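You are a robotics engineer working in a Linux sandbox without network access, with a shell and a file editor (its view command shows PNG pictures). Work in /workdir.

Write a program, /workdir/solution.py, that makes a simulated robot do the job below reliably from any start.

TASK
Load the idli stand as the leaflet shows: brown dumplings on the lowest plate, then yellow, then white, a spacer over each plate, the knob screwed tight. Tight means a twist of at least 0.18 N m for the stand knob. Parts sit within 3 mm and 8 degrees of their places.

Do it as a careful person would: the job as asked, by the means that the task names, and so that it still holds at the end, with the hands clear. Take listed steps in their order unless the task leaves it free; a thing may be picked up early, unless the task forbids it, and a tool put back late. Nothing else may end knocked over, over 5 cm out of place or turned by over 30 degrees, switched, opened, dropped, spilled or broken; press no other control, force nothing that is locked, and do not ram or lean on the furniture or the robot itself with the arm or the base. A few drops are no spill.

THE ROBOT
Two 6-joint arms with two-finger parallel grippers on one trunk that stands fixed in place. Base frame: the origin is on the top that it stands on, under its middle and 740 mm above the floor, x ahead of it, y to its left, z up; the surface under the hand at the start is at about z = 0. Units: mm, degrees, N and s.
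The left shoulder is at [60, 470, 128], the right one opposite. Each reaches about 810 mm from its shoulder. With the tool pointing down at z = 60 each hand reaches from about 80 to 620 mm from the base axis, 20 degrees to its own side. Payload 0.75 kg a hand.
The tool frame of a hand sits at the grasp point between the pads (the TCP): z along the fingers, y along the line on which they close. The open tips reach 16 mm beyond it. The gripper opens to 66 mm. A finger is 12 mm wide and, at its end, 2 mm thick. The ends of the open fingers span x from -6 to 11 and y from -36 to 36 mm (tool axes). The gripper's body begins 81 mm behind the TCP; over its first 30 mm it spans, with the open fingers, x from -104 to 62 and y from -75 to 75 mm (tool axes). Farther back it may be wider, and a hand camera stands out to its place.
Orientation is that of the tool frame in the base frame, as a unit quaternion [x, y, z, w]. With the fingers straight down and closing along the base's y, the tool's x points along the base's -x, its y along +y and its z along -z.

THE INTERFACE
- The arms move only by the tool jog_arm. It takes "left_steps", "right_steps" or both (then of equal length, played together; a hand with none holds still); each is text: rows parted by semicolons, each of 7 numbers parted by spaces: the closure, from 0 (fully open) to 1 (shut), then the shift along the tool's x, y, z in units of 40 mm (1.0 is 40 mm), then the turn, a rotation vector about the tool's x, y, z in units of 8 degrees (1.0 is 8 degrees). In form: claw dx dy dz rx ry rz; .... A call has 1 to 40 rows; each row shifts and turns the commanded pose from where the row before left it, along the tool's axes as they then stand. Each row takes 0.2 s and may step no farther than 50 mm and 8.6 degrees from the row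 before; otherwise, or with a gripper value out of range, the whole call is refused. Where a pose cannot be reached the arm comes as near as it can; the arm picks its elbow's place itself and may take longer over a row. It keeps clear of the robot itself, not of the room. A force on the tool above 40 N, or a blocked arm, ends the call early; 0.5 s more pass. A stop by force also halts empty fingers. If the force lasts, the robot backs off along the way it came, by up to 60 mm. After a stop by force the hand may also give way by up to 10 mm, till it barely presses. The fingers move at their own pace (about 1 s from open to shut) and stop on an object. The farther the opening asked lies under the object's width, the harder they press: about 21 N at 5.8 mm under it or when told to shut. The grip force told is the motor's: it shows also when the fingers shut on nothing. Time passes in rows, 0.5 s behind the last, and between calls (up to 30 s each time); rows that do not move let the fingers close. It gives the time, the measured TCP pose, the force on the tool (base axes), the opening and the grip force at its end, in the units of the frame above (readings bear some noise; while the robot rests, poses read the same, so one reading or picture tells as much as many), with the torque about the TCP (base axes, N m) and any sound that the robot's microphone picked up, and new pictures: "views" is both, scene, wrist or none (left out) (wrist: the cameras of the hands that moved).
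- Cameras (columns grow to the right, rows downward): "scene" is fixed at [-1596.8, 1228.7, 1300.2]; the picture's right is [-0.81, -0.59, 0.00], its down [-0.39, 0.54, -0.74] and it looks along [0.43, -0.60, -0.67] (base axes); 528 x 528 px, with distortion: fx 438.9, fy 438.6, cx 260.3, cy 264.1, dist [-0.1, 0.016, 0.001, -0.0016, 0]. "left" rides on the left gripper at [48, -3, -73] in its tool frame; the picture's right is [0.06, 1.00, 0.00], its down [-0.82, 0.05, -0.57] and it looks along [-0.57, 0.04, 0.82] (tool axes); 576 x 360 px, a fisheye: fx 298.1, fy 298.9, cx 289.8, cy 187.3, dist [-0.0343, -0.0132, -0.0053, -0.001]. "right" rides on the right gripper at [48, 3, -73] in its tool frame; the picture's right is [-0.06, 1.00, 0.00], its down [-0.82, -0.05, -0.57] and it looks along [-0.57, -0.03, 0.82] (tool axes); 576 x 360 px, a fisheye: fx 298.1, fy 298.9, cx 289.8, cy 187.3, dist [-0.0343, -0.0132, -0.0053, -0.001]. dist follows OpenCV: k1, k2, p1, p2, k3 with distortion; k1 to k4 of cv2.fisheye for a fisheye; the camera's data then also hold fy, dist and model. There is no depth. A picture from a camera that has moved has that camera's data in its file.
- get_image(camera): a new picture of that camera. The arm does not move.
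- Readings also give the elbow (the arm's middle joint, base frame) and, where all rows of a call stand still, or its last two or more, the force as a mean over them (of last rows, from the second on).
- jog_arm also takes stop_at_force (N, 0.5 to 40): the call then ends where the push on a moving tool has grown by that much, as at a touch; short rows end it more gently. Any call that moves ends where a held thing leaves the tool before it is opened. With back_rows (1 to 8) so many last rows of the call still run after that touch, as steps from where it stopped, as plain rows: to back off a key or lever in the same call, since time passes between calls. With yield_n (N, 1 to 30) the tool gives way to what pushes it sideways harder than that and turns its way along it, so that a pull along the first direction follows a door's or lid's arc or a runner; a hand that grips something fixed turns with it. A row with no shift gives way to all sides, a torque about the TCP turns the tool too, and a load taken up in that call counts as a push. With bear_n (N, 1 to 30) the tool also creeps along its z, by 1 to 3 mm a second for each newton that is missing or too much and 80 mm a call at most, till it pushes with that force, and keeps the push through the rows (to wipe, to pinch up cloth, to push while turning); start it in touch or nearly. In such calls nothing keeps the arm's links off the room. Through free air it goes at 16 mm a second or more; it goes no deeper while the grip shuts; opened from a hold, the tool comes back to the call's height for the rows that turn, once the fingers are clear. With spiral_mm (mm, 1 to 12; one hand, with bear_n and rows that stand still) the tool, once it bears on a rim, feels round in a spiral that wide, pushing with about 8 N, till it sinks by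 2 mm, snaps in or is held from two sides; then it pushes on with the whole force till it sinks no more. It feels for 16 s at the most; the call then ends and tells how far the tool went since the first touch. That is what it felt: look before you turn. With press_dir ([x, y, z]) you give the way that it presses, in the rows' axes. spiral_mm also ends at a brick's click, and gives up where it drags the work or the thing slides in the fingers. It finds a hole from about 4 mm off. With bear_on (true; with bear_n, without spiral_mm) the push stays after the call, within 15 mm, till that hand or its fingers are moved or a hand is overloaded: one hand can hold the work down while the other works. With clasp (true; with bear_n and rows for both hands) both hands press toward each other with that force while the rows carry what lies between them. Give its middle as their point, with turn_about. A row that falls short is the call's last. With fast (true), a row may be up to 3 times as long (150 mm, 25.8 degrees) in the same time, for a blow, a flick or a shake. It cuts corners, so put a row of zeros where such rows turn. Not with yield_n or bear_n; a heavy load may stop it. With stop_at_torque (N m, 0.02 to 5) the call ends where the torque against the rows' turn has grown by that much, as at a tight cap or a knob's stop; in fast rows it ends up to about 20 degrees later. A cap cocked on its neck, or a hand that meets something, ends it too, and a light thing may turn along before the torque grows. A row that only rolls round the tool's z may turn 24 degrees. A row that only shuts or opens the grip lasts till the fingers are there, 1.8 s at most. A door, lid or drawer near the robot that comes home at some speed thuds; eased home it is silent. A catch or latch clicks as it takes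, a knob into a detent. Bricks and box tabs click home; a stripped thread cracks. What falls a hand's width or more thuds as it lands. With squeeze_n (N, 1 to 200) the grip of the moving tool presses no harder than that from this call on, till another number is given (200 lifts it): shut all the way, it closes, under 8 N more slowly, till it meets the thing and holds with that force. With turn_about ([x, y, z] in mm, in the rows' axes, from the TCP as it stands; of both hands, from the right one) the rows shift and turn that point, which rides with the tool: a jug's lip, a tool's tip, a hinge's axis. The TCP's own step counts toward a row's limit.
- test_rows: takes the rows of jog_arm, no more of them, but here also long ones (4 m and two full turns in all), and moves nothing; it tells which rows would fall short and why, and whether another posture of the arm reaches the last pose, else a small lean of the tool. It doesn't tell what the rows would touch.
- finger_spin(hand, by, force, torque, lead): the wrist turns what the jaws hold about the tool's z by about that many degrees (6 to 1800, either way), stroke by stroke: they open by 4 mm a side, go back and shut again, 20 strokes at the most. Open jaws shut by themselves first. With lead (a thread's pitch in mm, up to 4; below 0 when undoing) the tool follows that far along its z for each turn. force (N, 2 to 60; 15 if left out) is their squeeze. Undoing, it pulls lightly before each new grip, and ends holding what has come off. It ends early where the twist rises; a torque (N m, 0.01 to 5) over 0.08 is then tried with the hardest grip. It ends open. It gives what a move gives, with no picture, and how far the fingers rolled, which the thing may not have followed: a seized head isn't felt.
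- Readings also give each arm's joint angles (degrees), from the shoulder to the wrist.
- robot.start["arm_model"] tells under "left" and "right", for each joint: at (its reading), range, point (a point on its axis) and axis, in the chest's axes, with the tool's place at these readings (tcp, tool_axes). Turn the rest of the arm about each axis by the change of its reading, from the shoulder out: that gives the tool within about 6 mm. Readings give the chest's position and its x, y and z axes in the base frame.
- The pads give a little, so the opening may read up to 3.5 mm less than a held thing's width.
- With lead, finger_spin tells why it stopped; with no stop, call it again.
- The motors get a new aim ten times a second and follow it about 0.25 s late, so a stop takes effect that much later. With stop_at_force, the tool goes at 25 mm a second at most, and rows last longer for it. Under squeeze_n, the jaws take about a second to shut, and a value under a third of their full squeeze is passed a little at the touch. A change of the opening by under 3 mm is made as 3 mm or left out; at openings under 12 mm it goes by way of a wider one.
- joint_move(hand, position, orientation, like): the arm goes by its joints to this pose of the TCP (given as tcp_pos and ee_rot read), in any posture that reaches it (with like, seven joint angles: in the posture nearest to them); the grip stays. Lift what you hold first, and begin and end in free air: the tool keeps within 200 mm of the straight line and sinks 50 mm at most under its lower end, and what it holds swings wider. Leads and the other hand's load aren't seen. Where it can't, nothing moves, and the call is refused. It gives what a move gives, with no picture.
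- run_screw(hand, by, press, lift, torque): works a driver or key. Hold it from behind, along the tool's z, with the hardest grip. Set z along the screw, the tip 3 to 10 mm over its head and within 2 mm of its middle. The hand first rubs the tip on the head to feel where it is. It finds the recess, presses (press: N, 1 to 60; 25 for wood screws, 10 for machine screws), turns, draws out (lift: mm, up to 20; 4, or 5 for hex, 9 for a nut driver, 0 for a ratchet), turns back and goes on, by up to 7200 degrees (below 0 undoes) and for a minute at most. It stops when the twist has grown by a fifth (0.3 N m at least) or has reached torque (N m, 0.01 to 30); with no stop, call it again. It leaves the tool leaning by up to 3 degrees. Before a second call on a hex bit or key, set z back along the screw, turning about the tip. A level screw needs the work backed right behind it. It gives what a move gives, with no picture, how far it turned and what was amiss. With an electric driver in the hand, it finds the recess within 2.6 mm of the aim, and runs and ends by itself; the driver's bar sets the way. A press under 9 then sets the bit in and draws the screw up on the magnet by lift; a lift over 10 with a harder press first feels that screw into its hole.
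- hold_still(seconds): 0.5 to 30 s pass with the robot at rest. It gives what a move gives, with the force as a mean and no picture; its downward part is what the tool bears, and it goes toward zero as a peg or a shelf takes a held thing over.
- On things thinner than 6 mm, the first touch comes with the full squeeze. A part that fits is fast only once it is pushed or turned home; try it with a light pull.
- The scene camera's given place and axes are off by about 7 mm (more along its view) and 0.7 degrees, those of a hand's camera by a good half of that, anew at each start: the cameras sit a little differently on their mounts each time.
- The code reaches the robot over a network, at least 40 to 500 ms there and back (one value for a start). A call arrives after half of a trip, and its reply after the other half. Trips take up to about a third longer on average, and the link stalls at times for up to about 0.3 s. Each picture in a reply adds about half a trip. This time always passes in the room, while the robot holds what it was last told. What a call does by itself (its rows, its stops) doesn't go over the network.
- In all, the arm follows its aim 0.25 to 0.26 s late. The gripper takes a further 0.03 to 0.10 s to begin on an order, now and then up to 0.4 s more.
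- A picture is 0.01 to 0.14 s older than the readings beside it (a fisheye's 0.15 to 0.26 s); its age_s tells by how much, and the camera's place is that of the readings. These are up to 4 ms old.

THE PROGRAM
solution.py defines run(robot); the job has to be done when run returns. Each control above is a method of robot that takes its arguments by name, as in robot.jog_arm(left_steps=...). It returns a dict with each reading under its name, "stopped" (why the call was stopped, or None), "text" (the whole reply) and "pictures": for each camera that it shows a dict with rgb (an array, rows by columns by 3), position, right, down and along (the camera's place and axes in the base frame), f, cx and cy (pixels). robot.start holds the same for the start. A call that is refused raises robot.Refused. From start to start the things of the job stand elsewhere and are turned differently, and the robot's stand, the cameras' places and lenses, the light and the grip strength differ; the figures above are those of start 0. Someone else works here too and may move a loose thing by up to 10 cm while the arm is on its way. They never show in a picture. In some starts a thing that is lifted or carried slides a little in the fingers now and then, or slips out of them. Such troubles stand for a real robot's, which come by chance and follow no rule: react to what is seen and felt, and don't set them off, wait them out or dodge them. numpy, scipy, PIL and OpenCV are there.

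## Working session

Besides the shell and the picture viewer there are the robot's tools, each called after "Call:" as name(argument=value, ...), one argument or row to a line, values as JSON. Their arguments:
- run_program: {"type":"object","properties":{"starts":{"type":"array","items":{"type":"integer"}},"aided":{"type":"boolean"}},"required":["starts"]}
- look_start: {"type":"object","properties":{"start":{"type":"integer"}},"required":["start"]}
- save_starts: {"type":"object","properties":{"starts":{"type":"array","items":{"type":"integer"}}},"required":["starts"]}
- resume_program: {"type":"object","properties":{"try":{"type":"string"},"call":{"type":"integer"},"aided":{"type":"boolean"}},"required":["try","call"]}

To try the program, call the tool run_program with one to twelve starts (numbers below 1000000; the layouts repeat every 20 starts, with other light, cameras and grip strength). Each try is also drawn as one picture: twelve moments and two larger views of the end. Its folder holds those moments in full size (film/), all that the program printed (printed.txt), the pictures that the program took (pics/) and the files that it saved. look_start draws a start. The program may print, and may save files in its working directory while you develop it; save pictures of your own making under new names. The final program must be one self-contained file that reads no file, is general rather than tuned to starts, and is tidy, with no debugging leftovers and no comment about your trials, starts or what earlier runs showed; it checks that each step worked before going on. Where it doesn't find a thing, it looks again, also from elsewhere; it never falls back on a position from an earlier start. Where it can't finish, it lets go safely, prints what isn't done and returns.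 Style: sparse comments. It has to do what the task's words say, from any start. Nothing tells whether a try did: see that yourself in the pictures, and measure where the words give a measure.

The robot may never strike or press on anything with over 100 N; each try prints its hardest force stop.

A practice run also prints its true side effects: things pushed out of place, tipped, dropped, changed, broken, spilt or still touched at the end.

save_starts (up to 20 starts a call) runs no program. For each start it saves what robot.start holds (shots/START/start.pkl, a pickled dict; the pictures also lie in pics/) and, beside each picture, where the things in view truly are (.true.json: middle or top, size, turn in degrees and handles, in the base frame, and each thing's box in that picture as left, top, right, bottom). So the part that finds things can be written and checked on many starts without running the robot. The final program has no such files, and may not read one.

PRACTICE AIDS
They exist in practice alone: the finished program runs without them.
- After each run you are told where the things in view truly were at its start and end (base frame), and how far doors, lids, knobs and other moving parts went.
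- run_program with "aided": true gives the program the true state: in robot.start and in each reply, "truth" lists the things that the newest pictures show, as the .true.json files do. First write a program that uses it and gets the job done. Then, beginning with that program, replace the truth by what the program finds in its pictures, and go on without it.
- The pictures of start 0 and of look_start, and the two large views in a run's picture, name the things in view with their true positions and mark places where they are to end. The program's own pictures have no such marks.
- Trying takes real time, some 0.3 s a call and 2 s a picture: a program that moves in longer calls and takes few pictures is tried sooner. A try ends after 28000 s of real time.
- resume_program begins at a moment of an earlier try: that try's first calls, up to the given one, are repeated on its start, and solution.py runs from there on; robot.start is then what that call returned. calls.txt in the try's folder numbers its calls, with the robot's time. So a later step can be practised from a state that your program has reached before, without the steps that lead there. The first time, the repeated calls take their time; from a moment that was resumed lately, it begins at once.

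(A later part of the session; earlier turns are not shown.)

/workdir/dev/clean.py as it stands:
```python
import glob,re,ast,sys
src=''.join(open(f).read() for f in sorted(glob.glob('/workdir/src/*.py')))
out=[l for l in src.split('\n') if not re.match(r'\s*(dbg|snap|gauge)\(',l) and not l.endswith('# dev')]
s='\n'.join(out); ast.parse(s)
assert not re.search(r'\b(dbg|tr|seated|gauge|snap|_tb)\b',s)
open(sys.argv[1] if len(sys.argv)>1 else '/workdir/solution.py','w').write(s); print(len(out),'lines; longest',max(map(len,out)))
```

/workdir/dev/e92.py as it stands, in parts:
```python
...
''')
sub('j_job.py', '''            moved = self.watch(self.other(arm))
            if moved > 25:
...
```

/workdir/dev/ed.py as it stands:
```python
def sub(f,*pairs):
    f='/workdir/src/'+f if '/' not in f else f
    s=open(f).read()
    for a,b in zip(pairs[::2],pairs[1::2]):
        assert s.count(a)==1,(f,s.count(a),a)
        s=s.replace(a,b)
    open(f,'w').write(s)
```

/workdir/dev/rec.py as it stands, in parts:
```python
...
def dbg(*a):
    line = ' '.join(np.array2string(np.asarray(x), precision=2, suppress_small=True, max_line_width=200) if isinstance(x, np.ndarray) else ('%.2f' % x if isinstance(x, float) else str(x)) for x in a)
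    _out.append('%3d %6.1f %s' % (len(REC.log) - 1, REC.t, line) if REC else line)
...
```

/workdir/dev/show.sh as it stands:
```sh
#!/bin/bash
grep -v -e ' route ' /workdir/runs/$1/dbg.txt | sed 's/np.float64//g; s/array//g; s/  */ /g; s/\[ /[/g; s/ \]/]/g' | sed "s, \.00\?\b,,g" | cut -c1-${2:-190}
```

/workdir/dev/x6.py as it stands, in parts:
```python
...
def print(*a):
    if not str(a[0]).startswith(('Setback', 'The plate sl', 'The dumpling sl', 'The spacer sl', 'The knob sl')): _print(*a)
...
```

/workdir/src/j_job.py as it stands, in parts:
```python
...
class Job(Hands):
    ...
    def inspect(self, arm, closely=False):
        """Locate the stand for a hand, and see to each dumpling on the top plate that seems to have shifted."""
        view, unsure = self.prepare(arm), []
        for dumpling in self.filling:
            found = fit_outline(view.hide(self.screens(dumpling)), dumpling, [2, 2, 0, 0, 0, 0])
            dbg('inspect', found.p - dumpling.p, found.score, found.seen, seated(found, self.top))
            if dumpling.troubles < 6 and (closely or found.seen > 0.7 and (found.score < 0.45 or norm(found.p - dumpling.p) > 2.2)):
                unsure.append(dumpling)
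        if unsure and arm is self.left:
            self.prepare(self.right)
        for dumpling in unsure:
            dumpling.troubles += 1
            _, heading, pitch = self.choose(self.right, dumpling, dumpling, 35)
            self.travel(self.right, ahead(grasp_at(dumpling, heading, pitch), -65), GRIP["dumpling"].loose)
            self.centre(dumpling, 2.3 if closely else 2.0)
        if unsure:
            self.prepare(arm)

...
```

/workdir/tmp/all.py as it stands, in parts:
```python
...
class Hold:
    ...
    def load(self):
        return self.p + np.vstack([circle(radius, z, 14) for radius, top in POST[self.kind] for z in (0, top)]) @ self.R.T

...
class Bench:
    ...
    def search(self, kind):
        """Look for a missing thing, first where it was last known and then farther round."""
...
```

```bash
cd /workdir/dev; grep -E "^ *(4[7-9][0-9]|50[0-9]|51[0-8]) " ../runs/050_start315/dbg.txt | sed 's/np.float64//g; s/array//g; s/  */ /g' | grep -v -e creep -e 'close in' | cut -c1-170; python3 - <<'E'
import pickle,numpy as np
log=pickle.load(open('/workdir/runs/050_start315/log.pkl','rb'))
for i in range(436,519):
    T=log[i][2].get('truth')
    if T: print(i,log[i][1],[(t['centre'],t['tilt']) for t in T if 'brown' in t['name']])
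E
```

```text
470 697.1 inhand spacer [ 0.19 -0.01 0.01] [-0. 0.57 -0. ] 0.87 0.87 T(-0.6 -0.4 0.1 t0)
470 697.1 route right 3 [345.76 -97.02 225.48 55. 30.78]
474 703.9 inhand spacer [-0.11 0.15 -0.1 ] [ 0. -0.14 -0. ] 0.78 0.78 T(-0.3 -0.0 0.4 t1)
476 705.6 sight left plate [-0.46 0.04 0. ] 0.61 1.00 88.14 11 -0.97 T(0.6 -0.3 0.0 y-0 t0)
476 705.6 watch 0.04
477 707.6 settle right [ 1. -0.64 -0.47]
478 708.6 settled 1
479 710.4 probe 14 [0.16 0.99 1.57] 175.60 T(0.0 -0.2 0.4 t0) T(0.2 0.8 0.0 t0)
481 711.6 sight left plate [-0.44 0.09 0. ] 0.61 1.00 88.11 11 -0.89 T(0.6 -0.3 0.0 y-0 t0)
481 711.6 watch 0.06
482 713.8 down [0.8 0.99 1.26]
483 716.1 down [1. 0.39 2.48]
484 717.5 leave spacer [1.27 1.03 0.31] miss [1.23 1.08 2.79] T(-0.1 -0.3 -0.3 t1)
488 723.5 on rod spacer [ 1.17 0.77 -0.71] 0.70 1.00 30.58 [ 0. 0.26 -0.8 ] T(-0.0 0.0 0.7 t0)
488 723.5 SNAP 488 6
488 723.5 route right 3 [ 249.03 -331.97 321.35 67.55 22. ]
491 730.2 route left 2 [306.09 -15.85 143.6 -63.14 0. ]
494 734.1 sight left plate [-0.66 0.09 0. ] 0.76 0.98 88.02 12 -0.94 T(0.8 -0.2 0.0 y-0 t0)
496 735.8 sight right plate [-0.5 -0.54 0. ] 0.61 1.00 88.22 9 -1.80 T(1.3 0.3 0.0 y-0 t0)
496 735.8 inspect [-0.91 0.65 0. ] 0.91 1.00 brown off -1.2 0.8 z 42 tilt 0
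496 735.8 inspect [1.21 0.77 0. ] 0.89 1.00 brown off 0.8 0.3 z 42 tilt 0
496 735.8 inspect [0.28 0.39 0. ] 0.78 0.66 brown off -0.6 -0.0 z 42 tilt 0
496 735.8 choose left plate 13.46 15.69 -95.00 -65.00 42
497 737.7 route left 2 [445.31 241.95 83.8 -95. 42. ]
500 741.7 refind plate [0.3 0.95 0. ] 0.60 0.90 T(-0.4 -1.2 0.0 y-0 t0)
511 754.9 settle left [ 1.64 -0.38 1.62]
512 755.8 settled 1
513 757.1 shut 18.00 [-0.64 0.5 -0.91]
516 760.1 inhand plate [-0.09 0.4 0.53] [0.13 0.21 0.14] 0.60 0.60 T(-0.4 -0.8 0.5 y-0 t1)
516 760.1 route left 3 [343.69 -91.42 231.81 -67.01 42.17]
518 767.1 INJECT plate [346.45 2.12 195.84]
518 767.1 SETBACK injected drop 
436 {'right_steps': '0.00000 -0.35037 0.35008 -0.09897 0.08539 0.09713 0.21505; 0.00000 -0.59952 0.48079 -0.07807 0.10354 0.19525 0.50130; 0.00000 -0.63849 0.45088 -0.18807 0.15808 0.12812 0.49479; 0.00000 -0.51034 0.55740 0.04483 0.00388 0.28164 0.51397; 0.00000 -0.48391 0.59450 -0.14170 0.06790 0.18992 0.50652; 0.00000 -0.43612 0.62576 -0.15845 0.05188 0.18904 0.50719; 0.00000 -0.38490 0.65431 -0.17279 0.03672 0.18851 0.50778; 0.00000 -0.26522 0.54341 -0.14766 0.01836 0.15088 0.40645; 0.00000 -0.11440 0.27894 -0.07673 0.00597 0.07554 0.20326'} [([382.0, -76.0, 42.0], 0), ([313.0, -74.0, 42.0], 0), ([345.0, -137.0, 42.0], 0)]
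437 {'seconds': 0.5} [([382.0, -76.0, 42.0], 0), ([313.0, -74.0, 42.0], 0), ([345.0, -137.0, 42.0], 0)]
438 {'camera': 'right'} [([382.0, -76.0, 42.0], 0), ([313.0, -74.0, 42.0], 0), ([345.0, -137.0, 42.0], 0)]
439 {'seconds': 0.5} [([382.0, -76.0, 42.0], 0), ([313.0, -74.0, 42.0], 0), ([345.0, -137.0, 42.0], 0)]
440 {'camera': 'left'} [([382.0, -76.0, 42.0], 0), ([313.0, -74.0, 42.0], 0), ([345.0, -137.0, 42.0], 0)]
441 {'seconds': 1.0} [([382.0, -76.0, 42.0], 0), ([313.0, -74.0, 42.0], 0), ([345.0, -137.0, 42.0], 0)]
442 {'right_steps': '0.00000 -0.00889 -0.07731 -0.33305 -0.04883 -0.11153 0.04487; 0.00000 0.00306 -0.00606 -0.26118 -0.00051 0.00004 0.00465; 0.00000 0.00259 -0.00326 -0.26114 -0.00027 0.00002 0.00318; 0.00000 -0.00507 -0.00234 -0.22021 0.00044 0.02695 0.00283; 0.00000 -0.02622 0.00117 -0.06743 0.00267 0.09305 0.00088; 0.00000 0.00195 -0.00000 -0.10438 0.00008 0.00000 0.00063'} [([382.0, -76.0, 42.0], 0), ([313.0, -74.0, 42.0], 0), ([345.0, -137.0, 42.0], 0)]
443 {'seconds': 1.0} [([382.0, -76.0, 42.0], 0), ([313.0, -74.0, 42.0], 0), ([345.0, -137.0, 42.0], 0)]
444 {'seconds': 0.5} [([382.0, -76.0, 42.0], 0), ([313.0, -74.0, 42.0], 0), ([345.0, -137.0, 42.0], 0)]
445 {'camera': 'left'} [([382.0, -76.0, 42.0], 0), ([313.0, -74.0, 42.0], 0), ([345.0, -137.0, 42.0], 0)]
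446 {'right_steps': '0.00000 0.10529 -0.00152 0.13750 -0.02113 -0.02937 -0.00136; 0.00000 -0.00320 -0.00933 0.45848 0.00133 0.00256 0.00462; 0.00000 -0.02188 0.01491 0.54056 0.00363 0.11736 -0.01076; 0.00000 -0.00018 0.01448 0.18150 -0.00030 -0.00009 -0.01040'} [([382.0, -76.0, 42.0], 0), ([313.0, -74.0, 42.0], 0), ([345.0, -137.0, 42.0], 0)]
447 {'seconds': 0.5} [([382.0, -76.0, 42.0], 0), ([313.0, -74.0, 42.0], 0), ([345.0, -137.0, 42.0], 0)]
448 {'camera': 'right'} [([382.0, -76.0, 42.0], 0), ([313.0, -74.0, 42.0], 0), ([345.0, -137.0, 42.0], 0)]
449 {'seconds': 0.5} [([382.0, -76.0, 42.0], 0), ([313.0, -74.0, 42.0], 0), ([345.0, -137.0, 42.0], 0)]
450 {'camera': 'left'} [([382.0, -76.0, 42.0], 0), ([313.0, -74.0, 42.0], 0), ([345.0, -137.0, 42.0], 0)]
451 {'right_steps': '0.36460 0.00000 0.00000 0.00000 0.00000 0.00000 0.00000', 'squeeze_n': 200} [([382.0, -76.0, 42.0], 0), ([313.0, -74.0, 42.0], 0), ([345.0, -137.0, 42.0], 0)]
452 {'right_steps': '0.36460 0.15165 -0.36126 -0.06100 -0.02868 -0.32151 -0.11251; 0.36460 0.29280 -0.66678 0.22758 -0.02618 -0.37876 -0.22909; 0.36460 0.32665 -0.65609 0.20923 -0.03903 -0.37860 -0.22829; 0.36460 0.35714 -0.64564 0.18829 -0.05499 -0.37870 -0.22773; 0.36460 0.38748 -0.63404 0.16382 -0.06791 -0.38018 -0.22582; 0.36460 0.41446 -0.62267 0.13687 -0.08289 -0.38249 -0.22381; 0.36460 0.49058 -0.60644 0.26336 -0.17373 -0.29743 -0.19558; 0.36460 0.46019 -0.59902 0.07175 -0.11467 -0.39944 -0.21337; 0.36460 0.39258 -0.66890 -0.03256 -0.05987 -0.44675 -0.24022; 0.36460 0.40523 -0.46254 0.00005 -0.10127 -0.31652 -0.16392; 0.36460 0.20781 -0.22640 -0.01268 -0.05125 -0.15906 -0.08058'} [([382.0, -76.0, 42.0], 0), ([313.0, -74.0, 42.0], 0), ([345.0, -137.0, 42.0], 0)]
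453 {'seconds': 0.5} [([382.0, -76.0, 42.0], 0), ([313.0, -74.0, 42.0], 0), ([345.0, -137.0, 42.0], 0)]
454 {'camera': 'right'} [([382.0, -76.0, 42.0], 0), ([313.0, -74.0, 42.0], 0), ([345.0, -137.0, 42.0], 0)]
455 {'right_steps': '0.36460 0.00423 0.12098 0.17655 -0.07460 0.05809 -0.05819; 0.36460 -0.00579 -0.00642 0.19847 -0.00064 -0.00051 -0.00171; 0.36460 -0.00574 -0.00640 0.19846 -0.00065 -0.00054 -0.00165; 0.36460 -0.00465 -0.00521 0.15875 -0.00054 -0.00054 -0.00131; 0.36460 -0.00196 -0.00222 0.07940 -0.00018 0.00006 -0.00055'} [([382.0, -76.0, 42.0], 0), ([313.0, -74.0, 42.0], 0), ([345.0, -137.0, 42.0], 0)]
456 {'seconds': 0.5} [([382.0, -76.0, 42.0], 0), ([313.0, -74.0, 42.0], 0), ([345.0, -137.0, 42.0], 0)]
457 {'camera': 'right'} [([382.0, -76.0, 42.0], 0), ([313.0, -74.0, 42.0], 0), ([345.0, -137.0, 42.0], 0)]
458 {'right_steps': '0.36460 0.01085 -0.01105 0.03397 0.02430 0.01775 -0.01420; 0.36460 -0.00142 -0.00087 0.08374 -0.00035 -0.00050 -0.00072; 0.36460 -0.00070 -0.00027 0.06700 -0.00017 -0.00000 -0.00046; 0.36460 -0.00021 0.00001 0.03350 -0.00005 0.00013 -0.00019'} [([382.0, -76.0, 42.0], 0), ([313.0, -74.0, 42.0], 0), ([345.0, -137.0, 42.0], 0)]
459 {'seconds': 0.5} [([382.0, -76.0, 42.0], 0), ([313.0, -74.0, 42.0], 0), ([345.0, -137.0, 42.0], 0)]
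460 {'camera': 'right'} [([382.0, -76.0, 42.0], 0), ([313.0, -74.0, 42.0], 0), ([345.0, -137.0, 42.0], 0)]
461 {'right_steps': '0.36460 -0.00880 -0.00908 0.03227 0.02459 0.01461 -0.00088; 0.36460 0.00606 0.00823 0.08873 -0.00680 0.00273 0.00301; 0.36460 -0.00068 -0.00027 0.06700 -0.00017 -0.00001 -0.00044; 0.36460 -0.01454 -0.01734 0.02414 0.01221 -0.00620 -0.00723'} [([382.0, -76.0, 42.0], 0), ([313.0, -74.0, 42.0], 0), ([345.0, -137.0, 42.0], 0)]
462 {'seconds': 0.5} [([382.0, -76.0, 42.0], 0), ([313.0, -74.0, 42.0], 0), ([345.0, -137.0, 42.0], 0)]
463 {'camera': 'right'} [([382.0, -76.0, 42.0], 0), ([313.0, -74.0, 42.0], 0), ([345.0, -137.0, 42.0], 0)]
464 {'right_steps': '0.36460 -0.05006 -0.06915 -0.00625 0.05627 -0.02120 -0.01613; 0.36460 -0.02176 -0.02510 0.07116 0.01680 -0.00985 -0.01055; 0.36460 0.00684 0.00915 0.07218 -0.00658 0.00304 0.00325; 0.36460 0.01717 0.02112 0.04452 -0.01466 0.00774 0.00823'} [([382.0, -76.0, 42.0], 0), ([313.0, -74.0, 42.0], 0), ([345.0, -137.0, 42.0], 0)]
465 {'right_steps': '0.36460 -0.02264 -0.03855 0.01921 0.01991 -0.03029 -0.01159; 0.36460 -0.00133 -0.00036 0.08431 -0.00049 -0.00088 -0.00058; 0.36460 -0.00060 0.00013 0.06749 -0.00028 -0.00030 -0.00035; 0.36460 -0.00015 0.00021 0.03376 -0.00010 -0.00001 -0.00014'} [([382.0, -76.0, 42.0], 0), ([313.0, -74.0, 42.0], 0), ([345.0, -137.0, 42.0], 0)]
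466 {'right_steps': '0.36460 -0.05102 -0.00127 -0.08543 0.02549 0.00084 0.00111'} [([382.0, -76.0, 42.0], 0), ([313.0, -74.0, 42.0], 0), ([345.0, -137.0, 42.0], 0)]
467 {'right_steps': '1.00000 0.00000 0.00000 0.00000 0.00000 0.00000 0.00000', 'squeeze_n': 200} [([382.0, -76.0, 42.0], 0), ([313.0, -74.0, 42.0], 0), ([345.0, -137.0, 42.0], 0)]
468 {'right_steps': '1.00000 -0.08027 -0.04428 -0.22417 0.06320 -0.01338 0.00243; 1.00000 -0.13789 -0.00192 -0.26527 0.00616 0.00469 0.00749; 1.00000 -0.14505 0.00299 -0.26125 0.00282 0.00352 0.00202; 1.00000 -0.11797 0.00477 -0.20780 0.00130 0.00306 -0.00015; 1.00000 -0.06189 0.00595 -0.10216 -0.00078 0.00205 -0.00277'} [([382.0, -76.0, 42.0], 0), ([313.0, -74.0, 42.0], 0), ([345.0, -137.0, 42.0], 0)]
469 {'seconds': 0.5} [([382.0, -76.0, 42.0], 0), ([313.0, -74.0, 42.0], 0), ([345.0, -137.0, 42.0], 0)]
470 {'camera': 'right'} [([382.0, -76.0, 42.0], 0), ([313.0, -74.0, 42.0], 0), ([345.0, -137.0, 42.0], 0)]
471 {'right_steps': '1.00000 -0.23901 0.26806 -0.05067 0.00550 0.03456 0.07305; 1.00000 -0.51691 0.33248 -0.15091 0.10372 -0.00940 0.16904; 1.00000 -0.60989 0.26600 -0.21907 0.16729 -0.06384 0.13337; 1.00000 -0.50842 0.35315 -0.16202 0.10320 -0.01457 0.17155; 1.00000 -0.49813 0.36516 -0.16662 0.09972 -0.01247 0.17221; 1.00000 -0.49117 0.37059 -0.17097 0.10453 -0.01516 0.17266; 1.00000 -0.48228 0.37905 -0.17573 0.10475 -0.01603 0.17318; 1.00000 -0.47316 0.38728 -0.18050 0.10469 -0.01691 0.17366; 1.00000 -0.39279 0.38185 -0.00430 0.06484 0.09316 0.19757; 1.00000 -0.36335 0.32448 -0.15114 0.08793 -0.01289 0.13703; 1.00000 -0.17848 0.16488 -0.07729 0.04389 -0.00683 0.06871'} [([382.0, -76.0, 42.0], 0), ([313.0, -74.0, 42.0], 0), ([345.0, -137.0, 42.0], 0)]
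472 {'right_steps': '1.00000 -0.02581 0.22411 -0.12717 -0.02117 -0.06213 0.02714; 1.00000 -0.05216 0.38729 0.03220 0.00315 -0.00327 0.00037; 1.00000 -0.05234 0.38726 0.03200 0.00309 -0.00344 0.00050; 1.00000 -0.10588 0.37441 0.14464 -0.00011 0.02618 0.00253; 1.00000 -0.05279 0.39172 0.03210 0.00399 -0.00361 0.00010; 1.00000 -0.04201 0.31342 0.02549 0.00309 -0.00308 0.00016; 1.00000 -0.02029 0.15683 0.01252 0.00149 -0.00106 0.00012'} [([382.0, -76.0, 42.0], 0), ([313.0, -74.0, 42.0], 0), ([345.0, -137.0, 42.0], 0)]
473 {'seconds': 0.5} [([382.0, -76.0, 42.0], 0), ([313.0, -74.0, 42.0], 0), ([345.0, -137.0, 42.0], 0)]
474 {'camera': 'right'} [([382.0, -76.0, 42.0], 0), ([313.0, -74.0, 42.0], 0), ([345.0, -137.0, 42.0], 0)]
475 {'seconds': 0.5} [([382.0, -76.0, 42.0], 0), ([313.0, -74.0, 42.0], 0), ([345.0, -137.0, 42.0], 0)]
476 {'camera': 'left'} [([382.0, -76.0, 42.0], 0), ([313.0, -74.0, 42.0], 0), ([345.0, -137.0, 42.0], 0)]
477 {'right_steps': '1.00000 0.11663 -0.08786 0.09897 -0.02309 0.06226 0.05141; 1.00000 0.05221 -0.01950 0.08921 0.00412 0.00642 0.00178; 1.00000 0.04115 0.00084 0.07177 -0.00091 0.00518 -0.00088; 1.00000 0.02036 0.02247 0.03600 -0.00589 0.00266 -0.00461'} [([382.0, -76.0, 42.0], 0), ([313.0, -74.0, 42.0], 0), ([345.0, -137.0, 42.0], 0)]
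478 {'right_steps': '1.00000 -0.05986 0.00035 -0.18374 -0.02512 -0.12191 0.00560'} [([382.0, -76.0, 42.0], 0), ([313.0, -74.0, 42.0], 0), ([345.0, -137.0, 42.0], 0)]
479 {'right_steps': '1.00000 0.09158 0.05002 0.23719 -0.03078 0.10950 -0.02470; 1.00000 0.04747 0.00266 0.08215 -0.00217 -0.00001 -0.01069; 1.00000 0.04734 0.00059 0.08226 -0.00073 0.00004 -0.00149; 1.00000 0.03807 -0.00015 0.06566 -0.00039 0.00003 0.00329; 1.00000 0.01931 -0.00191 0.03265 0.00138 0.00007 0.00720'} [([382.0, -76.0, 42.0], 0), ([313.0, -74.0, 42.0], 0), ([345.0, -137.0, 42.0], 0)]
480 {'seconds': 0.5} [([382.0, -76.0, 42.0], 0), ([313.0, -74.0, 42.0], 0), ([345.0, -137.0, 42.0], 0)]
481 {'camera': 'left'} [([382.0, -76.0, 42.0], 0), ([313.0, -74.0, 42.0], 0), ([345.0, -137.0, 42.0], 0)]
482 {'right_steps': '1.00000 0.05873 0.00424 0.10337 -0.00306 -0.00000 -0.01357; 1.00000 0.11877 0.00550 0.20573 -0.00310 0.00011 -0.00462; 1.00000 0.11887 0.00176 0.20561 -0.00204 0.00011 -0.00255; 1.00000 0.09500 -0.00025 0.16454 -0.00119 0.00010 -0.00110; 1.00000 0.04815 -0.00283 0.08170 0.00026 0.00005 0.00092'} [([382.0, -76.0, 42.0], 0), ([313.0, -74.0, 42.0], 0), ([345.0, -137.0, 42.0], 0)]
483 {'right_steps': '1.00000 0.08494 0.00407 0.14791 -0.00243 0.00010 -0.00321; 1.00000 0.17024 0.00912 0.29542 -0.00521 0.00021 -0.00682; 1.00000 0.17086 0.00282 0.29479 -0.00340 0.00022 -0.00329; 1.00000 0.17038 0.00292 0.29515 -0.00362 0.00024 -0.00319; 1.00000 0.17045 0.00290 0.29498 -0.00375 0.00026 -0.00302; 1.00000 0.17093 0.00283 0.29445 -0.00376 0.00029 -0.00282; 1.00000 0.13614 -0.00069 0.23609 -0.00238 0.00023 -0.00056; 1.00000 0.06878 -0.00530 0.11739 0.00041 0.00012 0.00239'} [([382.0, -76.0, 42.0], 0), ([313.0, -74.0, 42.0], 0), ([345.0, -137.0, 42.0], 0)]
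484 {'right_steps': '1.00000 0.00928 -0.00536 0.01581 0.00142 0.00001 0.01146; 1.00000 0.01469 0.00071 0.02539 -0.00050 0.00003 -0.00728; 1.00000 0.00740 -0.00071 0.01265 0.00021 0.00003 0.00900'} [([382.0, -76.0, 42.0], 0), ([313.0, -74.0, 42.0], 0), ([345.0, -137.0, 42.0], 0)]
485 {'right_steps': '0.51589 0.00000 0.00000 0.00000 0.00000 0.00000 0.00000', 'squeeze_n': 200} [([382.0, -76.0, 42.0], 0), ([313.0, -74.0, 42.0], 0), ([345.0, -137.0, 42.0], 0)]
486 {'right_steps': '0.51589 -0.11006 -0.05357 -0.30269 0.02247 -0.11498 0.04735; 0.51589 0.00316 -0.00398 -0.28589 0.00231 -0.00031 0.00152; 0.51589 0.00256 -0.00410 -0.28596 0.00232 -0.00031 0.00163; 0.51589 0.00329 -0.00420 -0.28582 0.00240 -0.00030 0.00175; 0.51589 0.00262 -0.00431 -0.28588 0.00238 -0.00030 0.00186; 0.51589 0.00228 -0.00352 -0.22867 0.00193 -0.00023 0.00158; 0.51589 0.00172 -0.00178 -0.11429 0.00100 -0.00011 -0.00493'} [([382.0, -76.0, 42.0], 0), ([313.0, -74.0, 42.0], 0), ([345.0, -137.0, 42.0], 0)]
487 {'seconds': 0.5} [([382.0, -76.0, 42.0], 0), ([313.0, -74.0, 42.0], 0), ([345.0, -137.0, 42.0], 0)]
488 {'camera': 'right'} [([382.0, -76.0, 42.0], 0), ([313.0, -74.0, 42.0], 0), ([345.0, -137.0, 42.0], 0)]
489 {'right_steps': '0.51589 -0.10590 -0.11884 -0.40125 -0.03444 -0.01262 -0.09304; 0.51589 0.03825 -0.21034 -0.67261 -0.08143 0.12871 -0.15416; 0.51589 0.05563 -0.20102 -0.67403 -0.07824 0.12890 -0.15487; 0.51589 0.07221 -0.19184 -0.67464 -0.07512 0.12937 -0.15534; 0.51589 0.08920 -0.18153 -0.67509 -0.07280 0.12957 -0.15631; 0.51589 0.10582 -0.17090 -0.67505 -0.07057 0.12976 -0.15731; 0.51589 0.12203 -0.15997 -0.67452 -0.06842 0.12992 -0.15835; 0.51589 0.13722 -0.14938 -0.67332 -0.06621 0.13007 -0.15921; 0.51589 0.12172 -0.11092 -0.53745 -0.05144 0.10407 -0.12807; 0.51589 0.06614 -0.05141 -0.26824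 -0.02529 0.05199 -0.06445'} [([382.0, -76.0, 42.0], 0), ([313.0, -74.0, 42.0], 0), ([345.0, -137.0, 42.0], 0)]
490 {'right_steps': '0.51589 0.30019 0.12762 -0.02424 -0.06088 0.10954 -0.01286; 0.51589 0.53228 0.22143 -0.20346 -0.00141 0.00020 0.00144; 0.51589 0.53191 0.22133 -0.20408 -0.00177 0.00038 0.00201; 0.51589 0.42492 0.17797 -0.16228 -0.00178 0.00040 0.00190; 0.51589 0.21223 0.08927 -0.08095 -0.00105 0.00024 0.00105'} [([382.0, -76.0, 42.0], 0), ([313.0, -74.0, 42.0], 0), ([345.0, -137.0, 42.0], 0)]
491 {'right_steps': '0.00000 0.00000 0.00000 0.00000 0.00000 0.00000 0.00000', 'squeeze_n': 200} [([382.0, -76.0, 42.0], 0), ([313.0, -74.0, 42.0], 0), ([345.0, -137.0, 42.0], 0)]
492 {'left_steps': '0.00000 -0.17194 0.07526 0.57250 -0.01320 0.36379 -0.02142; 0.00000 -0.29876 -0.01338 0.73176 0.00885 0.35561 0.01143; 0.00000 -0.33079 -0.01069 0.71612 0.00727 0.36055 0.00628; 0.00000 -0.37044 -0.00927 0.69759 0.00692 0.35546 0.00417; 0.00000 -0.40443 -0.00801 0.67813 0.00659 0.35537 0.00171; 0.00000 -0.43663 -0.00693 0.65755 0.00629 0.35526 -0.00130; 0.00000 -0.46981 -0.00600 0.63326 0.00618 0.35511 -0.00560; 0.00000 -0.40000 -0.00435 0.48732 0.00508 0.28393 -0.00906; 0.00000 -0.20703 -0.00130 0.23668 0.00150 0.14189 -0.00592'} [([382.0, -76.0, 42.0], 0), ([313.0, -74.0, 42.0], 0), ([345.0, -137.0, 42.0], 0)]
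493 {'seconds': 0.5} [([382.0, -76.0, 42.0], 0), ([313.0, -74.0, 42.0], 0), ([345.0, -137.0, 42.0], 0)]
494 {'camera': 'left'} [([382.0, -76.0, 42.0], 0), ([313.0, -74.0, 42.0], 0), ([345.0, -137.0, 42.0], 0)]
495 {'seconds': 0.5} [([382.0, -76.0, 42.0], 0), ([313.0, -74.0, 42.0], 0), ([345.0, -137.0, 42.0], 0)]
496 {'camera': 'right'} [([382.0, -76.0, 42.0], 0), ([313.0, -74.0, 42.0], 0), ([345.0, -137.0, 42.0], 0)]
497 {'left_steps': '0.36460 0.00000 0.00000 0.00000 0.00000 0.00000 0.00000', 'squeeze_n': 200} [([382.0, -76.0, 42.0], 0), ([313.0, -74.0, 42.0], 0), ([345.0, -137.0, 42.0], 0)]
498 {'left_steps': '0.36460 0.28701 0.32484 -0.02011 0.00928 -0.33262 0.26963; 0.36460 0.53110 0.65100 0.17405 0.03033 -0.58839 0.47834; 0.36460 0.58561 0.61169 0.12663 0.07277 -0.58853 0.46636; 0.36460 0.63229 0.57066 0.07169 0.11315 -0.58825 0.45266; 0.36460 0.67008 0.52844 0.01056 0.15338 -0.58829 0.43665; 0.36460 0.69866 0.48516 -0.05540 0.19528 -0.58935 0.41860; 0.36460 0.80555 0.42273 0.03766 0.32713 -0.52848 0.35207; 0.36460 0.71952 0.39813 -0.20530 0.27147 -0.61769 0.37320; 0.36460 0.50239 0.38082 -0.28414 0.16769 -0.51874 0.33429; 0.36460 0.28825 0.12772 -0.13814 0.12277 -0.24772 0.13622'} [([382.0, -76.0, 42.0], 0), ([313.0, -74.0, 42.0], 0), ([345.0, -137.0, 42.0], 0)]
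499 {'seconds': 0.5} [([382.0, -76.0, 42.0], 0), ([313.0, -74.0, 42.0], 0), ([345.0, -137.0, 42.0], 0)]
500 {'camera': 'left'} [([382.0, -76.0, 42.0], 0), ([313.0, -74.0, 42.0], 0), ([345.0, -137.0, 42.0], 0)]
501 {'left_steps': '0.36460 0.01739 -0.12819 0.20663 0.09490 0.07127 0.00776; 0.36460 0.00030 0.00234 0.19067 0.00013 -0.00000 0.00279; 0.36460 0.00033 0.00239 0.19066 0.00011 -0.00002 0.00272; 0.36460 0.00023 0.00204 0.15251 0.00007 -0.00011 0.00214; 0.36460 0.00035 0.00063 0.07627 0.00003 0.00023 0.00096'} [([382.0, -76.0, 42.0], 0), ([313.0, -74.0, 42.0], 0), ([345.0, -137.0, 42.0], 0)]
502 {'seconds': 0.5} [([382.0, -76.0, 42.0], 0), ([313.0, -74.0, 42.0], 0), ([345.0, -137.0, 42.0], 0)]
503 {'camera': 'left'} [([382.0, -76.0, 42.0], 0), ([313.0, -74.0, 42.0], 0), ([345.0, -137.0, 42.0], 0)]
504 {'left_steps': '0.36460 0.02836 0.00754 0.06623 -0.00419 0.02751 -0.00748; 0.36460 -0.00249 0.00073 0.10532 -0.00001 -0.00004 0.00142; 0.36460 -0.02116 0.03017 0.03796 -0.01960 -0.00472 0.01753'} [([382.0, -76.0, 42.0], 0), ([313.0, -74.0, 42.0], 0), ([345.0, -137.0, 42.0], 0)]
505 {'seconds': 0.5} [([382.0, -76.0, 42.0], 0), ([313.0, -74.0, 42.0], 0), ([345.0, -137.0, 42.0], 0)]
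506 {'camera': 'left'} [([382.0, -76.0, 42.0], 0), ([313.0, -74.0, 42.0], 0), ([345.0, -137.0, 42.0], 0)]
507 {'left_steps': '0.36460 -0.01967 0.05713 0.04987 -0.04440 0.01637 0.02157; 0.36460 -0.01929 0.02515 0.09397 -0.01603 -0.00468 0.01515; 0.36460 -0.00127 -0.00004 0.05299 0.00003 -0.00022 0.00061'} [([382.0, -76.0, 42.0], 0), ([313.0, -74.0, 42.0], 0), ([345.0, -137.0, 42.0], 0)]
508 {'seconds': 0.5} [([382.0, -76.0, 42.0], 0), ([313.0, -74.0, 42.0], 0), ([345.0, -137.0, 42.0], 0)]
509 {'camera': 'left'} [([382.0, -76.0, 42.0], 0), ([313.0, -74.0, 42.0], 0), ([345.0, -137.0, 42.0], 0)]
510 {'left_steps': '0.36460 -0.00577 0.00598 0.06545 -0.02457 -0.00509 0.00330; 0.36460 -0.00269 0.00022 0.10595 0.00005 -0.00066 0.00125; 0.36460 -0.00125 -0.00004 0.05299 0.00002 -0.00022 0.00058'} [([382.0, -76.0, 42.0], 0), ([313.0, -74.0, 42.0], 0), ([345.0, -137.0, 42.0], 0)]
511 {'left_steps': '0.36460 0.01071 -0.01509 0.05795 0.00268 0.00337 -0.01114; 0.36460 -0.00265 0.00024 0.10594 0.00004 -0.00066 0.00119; 0.36460 -0.00123 -0.00003 0.05299 0.00002 -0.00023 0.00056'} [([382.0, -76.0, 42.0], 0), ([313.0, -74.0, 42.0], 0), ([345.0, -137.0, 42.0], 0)]
512 {'left_steps': '0.36460 0.03826 -0.08609 -0.05516 0.02793 0.00836 -0.08193'} [([382.0, -76.0, 42.0], 0), ([313.0, -74.0, 42.0], 0), ([345.0, -137.0, 42.0], 0)]
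513 {'left_steps': '1.00000 0.00000 0.00000 0.00000 0.00000 0.00000 0.00000', 'squeeze_n': 200} [([382.0, -76.0, 42.0], 0), ([313.0, -74.0, 42.0], 0), ([345.0, -137.0, 42.0], 0)]
514 {'left_steps': '1.00000 -0.22873 0.12389 -0.23479 -0.10297 -0.03080 0.08132; 1.00000 -0.18633 0.01063 -0.23047 -0.00745 0.00356 -0.00733; 1.00000 -0.19255 0.00745 -0.22536 -0.00396 0.00258 -0.00330; 1.00000 -0.15622 0.00396 -0.17834 -0.00182 0.00219 -0.00116; 1.00000 -0.08149 -0.00123 -0.08621 0.00122 0.00144 0.00182'} [([382.0, -76.0, 42.0], 0), ([313.0, -74.0, 42.0], 0), ([345.0, -137.0, 42.0], 0)]
515 {'seconds': 0.5} [([382.0, -76.0, 42.0], 0), ([313.0, -74.0, 42.0], 0), ([345.0, -137.0, 42.0], 0)]
516 {'camera': 'left'} [([382.0, -76.0, 42.0], 0), ([313.0, -74.0, 42.0], 0), ([345.0, -137.0, 42.0], 0)]
517 {'left_steps': '1.00000 -0.32140 -0.16804 0.01030 -0.06690 -0.01859 -0.04905; 1.00000 -0.50314 -0.15109 0.04234 -0.19243 0.00646 -0.20004; 1.00000 -0.50339 -0.16456 0.03689 -0.19436 -0.00096 -0.20413; 1.00000 -0.59987 -0.09840 -0.01989 -0.25449 -0.04584 -0.15332; 1.00000 -0.50019 -0.19422 0.02553 -0.19341 -0.00776 -0.20554; 1.00000 -0.49385 -0.20767 0.02055 -0.19295 -0.00706 -0.20559; 1.00000 -0.48824 -0.22236 0.01375 -0.19260 -0.01022 -0.20585; 1.00000 -0.48080 -0.23546 0.00826 -0.19146 -0.00942 -0.20596; 1.00000 -0.47406 -0.24930 0.00126 -0.19062 -0.01162 -0.20642; 1.00000 -0.33812 -0.25609 0.17300 -0.14417 0.09362 -0.24261; 1.00000 -0.45483 -0.27883 -0.01047 -0.18929 -0.00502 -0.20360; 0.59153 -0.44919 -0.28935 -0.01839 -0.19213 -0.01014 -0.20475; 0.59153 -0.35213 -0.24124 -0.02065 -0.15309 -0.00785 -0.16445; 0.59153 0.00000 0.00000 0.00000 0.00000 0.00000 0.00000; 0.59153 0.00000 0.00000 0.00000 0.00000 0.00000 0.00000; 1.00000 0.00000 0.00000 0.00000 0.00000 0.00000 0.00000'} [([382.0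, -75.0, 41.0], 2), ([313.0, -73.0, 41.0], 2), ([347.0, -124.0, 44.0], 54)]
518 {'seconds': 0.5} [([382.0, -75.0, 41.0], 2), ([313.0, -73.0, 41.0], 2), ([347.0, -124.0, 44.0], 54)]
```

```bash
cd /workdir/dev; python3 - <<'E'
import glob,re,numpy as np
R=[]
for f in sorted(glob.glob('/workdir/runs/04*/dbg.txt')+glob.glob('/workdir/runs/05*/dbg.txt')+glob.glob('/workdir/runs/03[6-9]*/dbg.txt')):
    for l in open(f):
        m=re.search(r'inspect \[([^\]]*)\] (\S+) (\S+) \S+ off (\S+) (\S+) z (\d+) tilt (\d+)',l)
        if m:
            d=np.array(m.group(1).split(),float); R.append((np.hypot(*d[:2]),float(m.group(2)),float(m.group(3)),np.hypot(float(m.group(4)),float(m.group(5))),int(m.group(7))))
R=np.array(R); print(len(R))
for lo,hi in((0,.3),(.3,.4),(.4,.5),(.5,.6),(.6,.7),(.7,.85),(.85,1.1)):
    S=R[(R[:,2]>lo)&(R[:,2]<=hi)]; ok=S[S[:,3]<2.2]; bad=S[S[:,3]>3]
    fl=lambda A:((A[:,0]>2.2)|(A[:,1]<.45)).sum()
    print(lo,hi,len(S),'good',len(ok),'flagged',fl(ok),'bad',len(bad),'flagged',fl(bad))
E
```

```text
792
0 0.3 0 good 0 flagged 0 bad 0 flagged 0
0.3 0.4 0 good 0 flagged 0 bad 0 flagged 0
0.4 0.5 0 good 0 flagged 0 bad 0 flagged 0
0.5 0.6 13 good 13 flagged 3 bad 0 flagged 0
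0.6 0.7 19 good 15 flagged 3 bad 4 flagged 4
0.7 0.85 56 good 52 flagged 2 bad 1 flagged 0
0.85 1.1 704 good 672 flagged 14 bad 9 flagged 8
```

```bash
cd /workdir/dev; python3 - <<'E'
from ed import sub
sub('j_job.py','found.seen > 0.7 and (found.score < 0.45','found.seen > 0.5 and (found.score < 0.45')
E
cd ..; python3 dev/clean.py; python3 dev/lint.py solution.py; wc solution.py; cp solution.py tmp/final_v3.py; grep -n "dbg\|snap\|gauge\|# dev\|tr(" solution.py | head
```

```text
2090 lines; longest 137
unused def run
unused def add_plate
unused def add_dumpling
unused def add_spacer
unused def add_knob
unused const _
  2089  12855 104811 solution.py
794:        q, mount_p, mount_R = (np.array([getattr(v, name) for v in views]) for name in ("q", "mount_p", "mount_R"))
2035:                getattr(self, "add_" + thing.kind)(thing)
```

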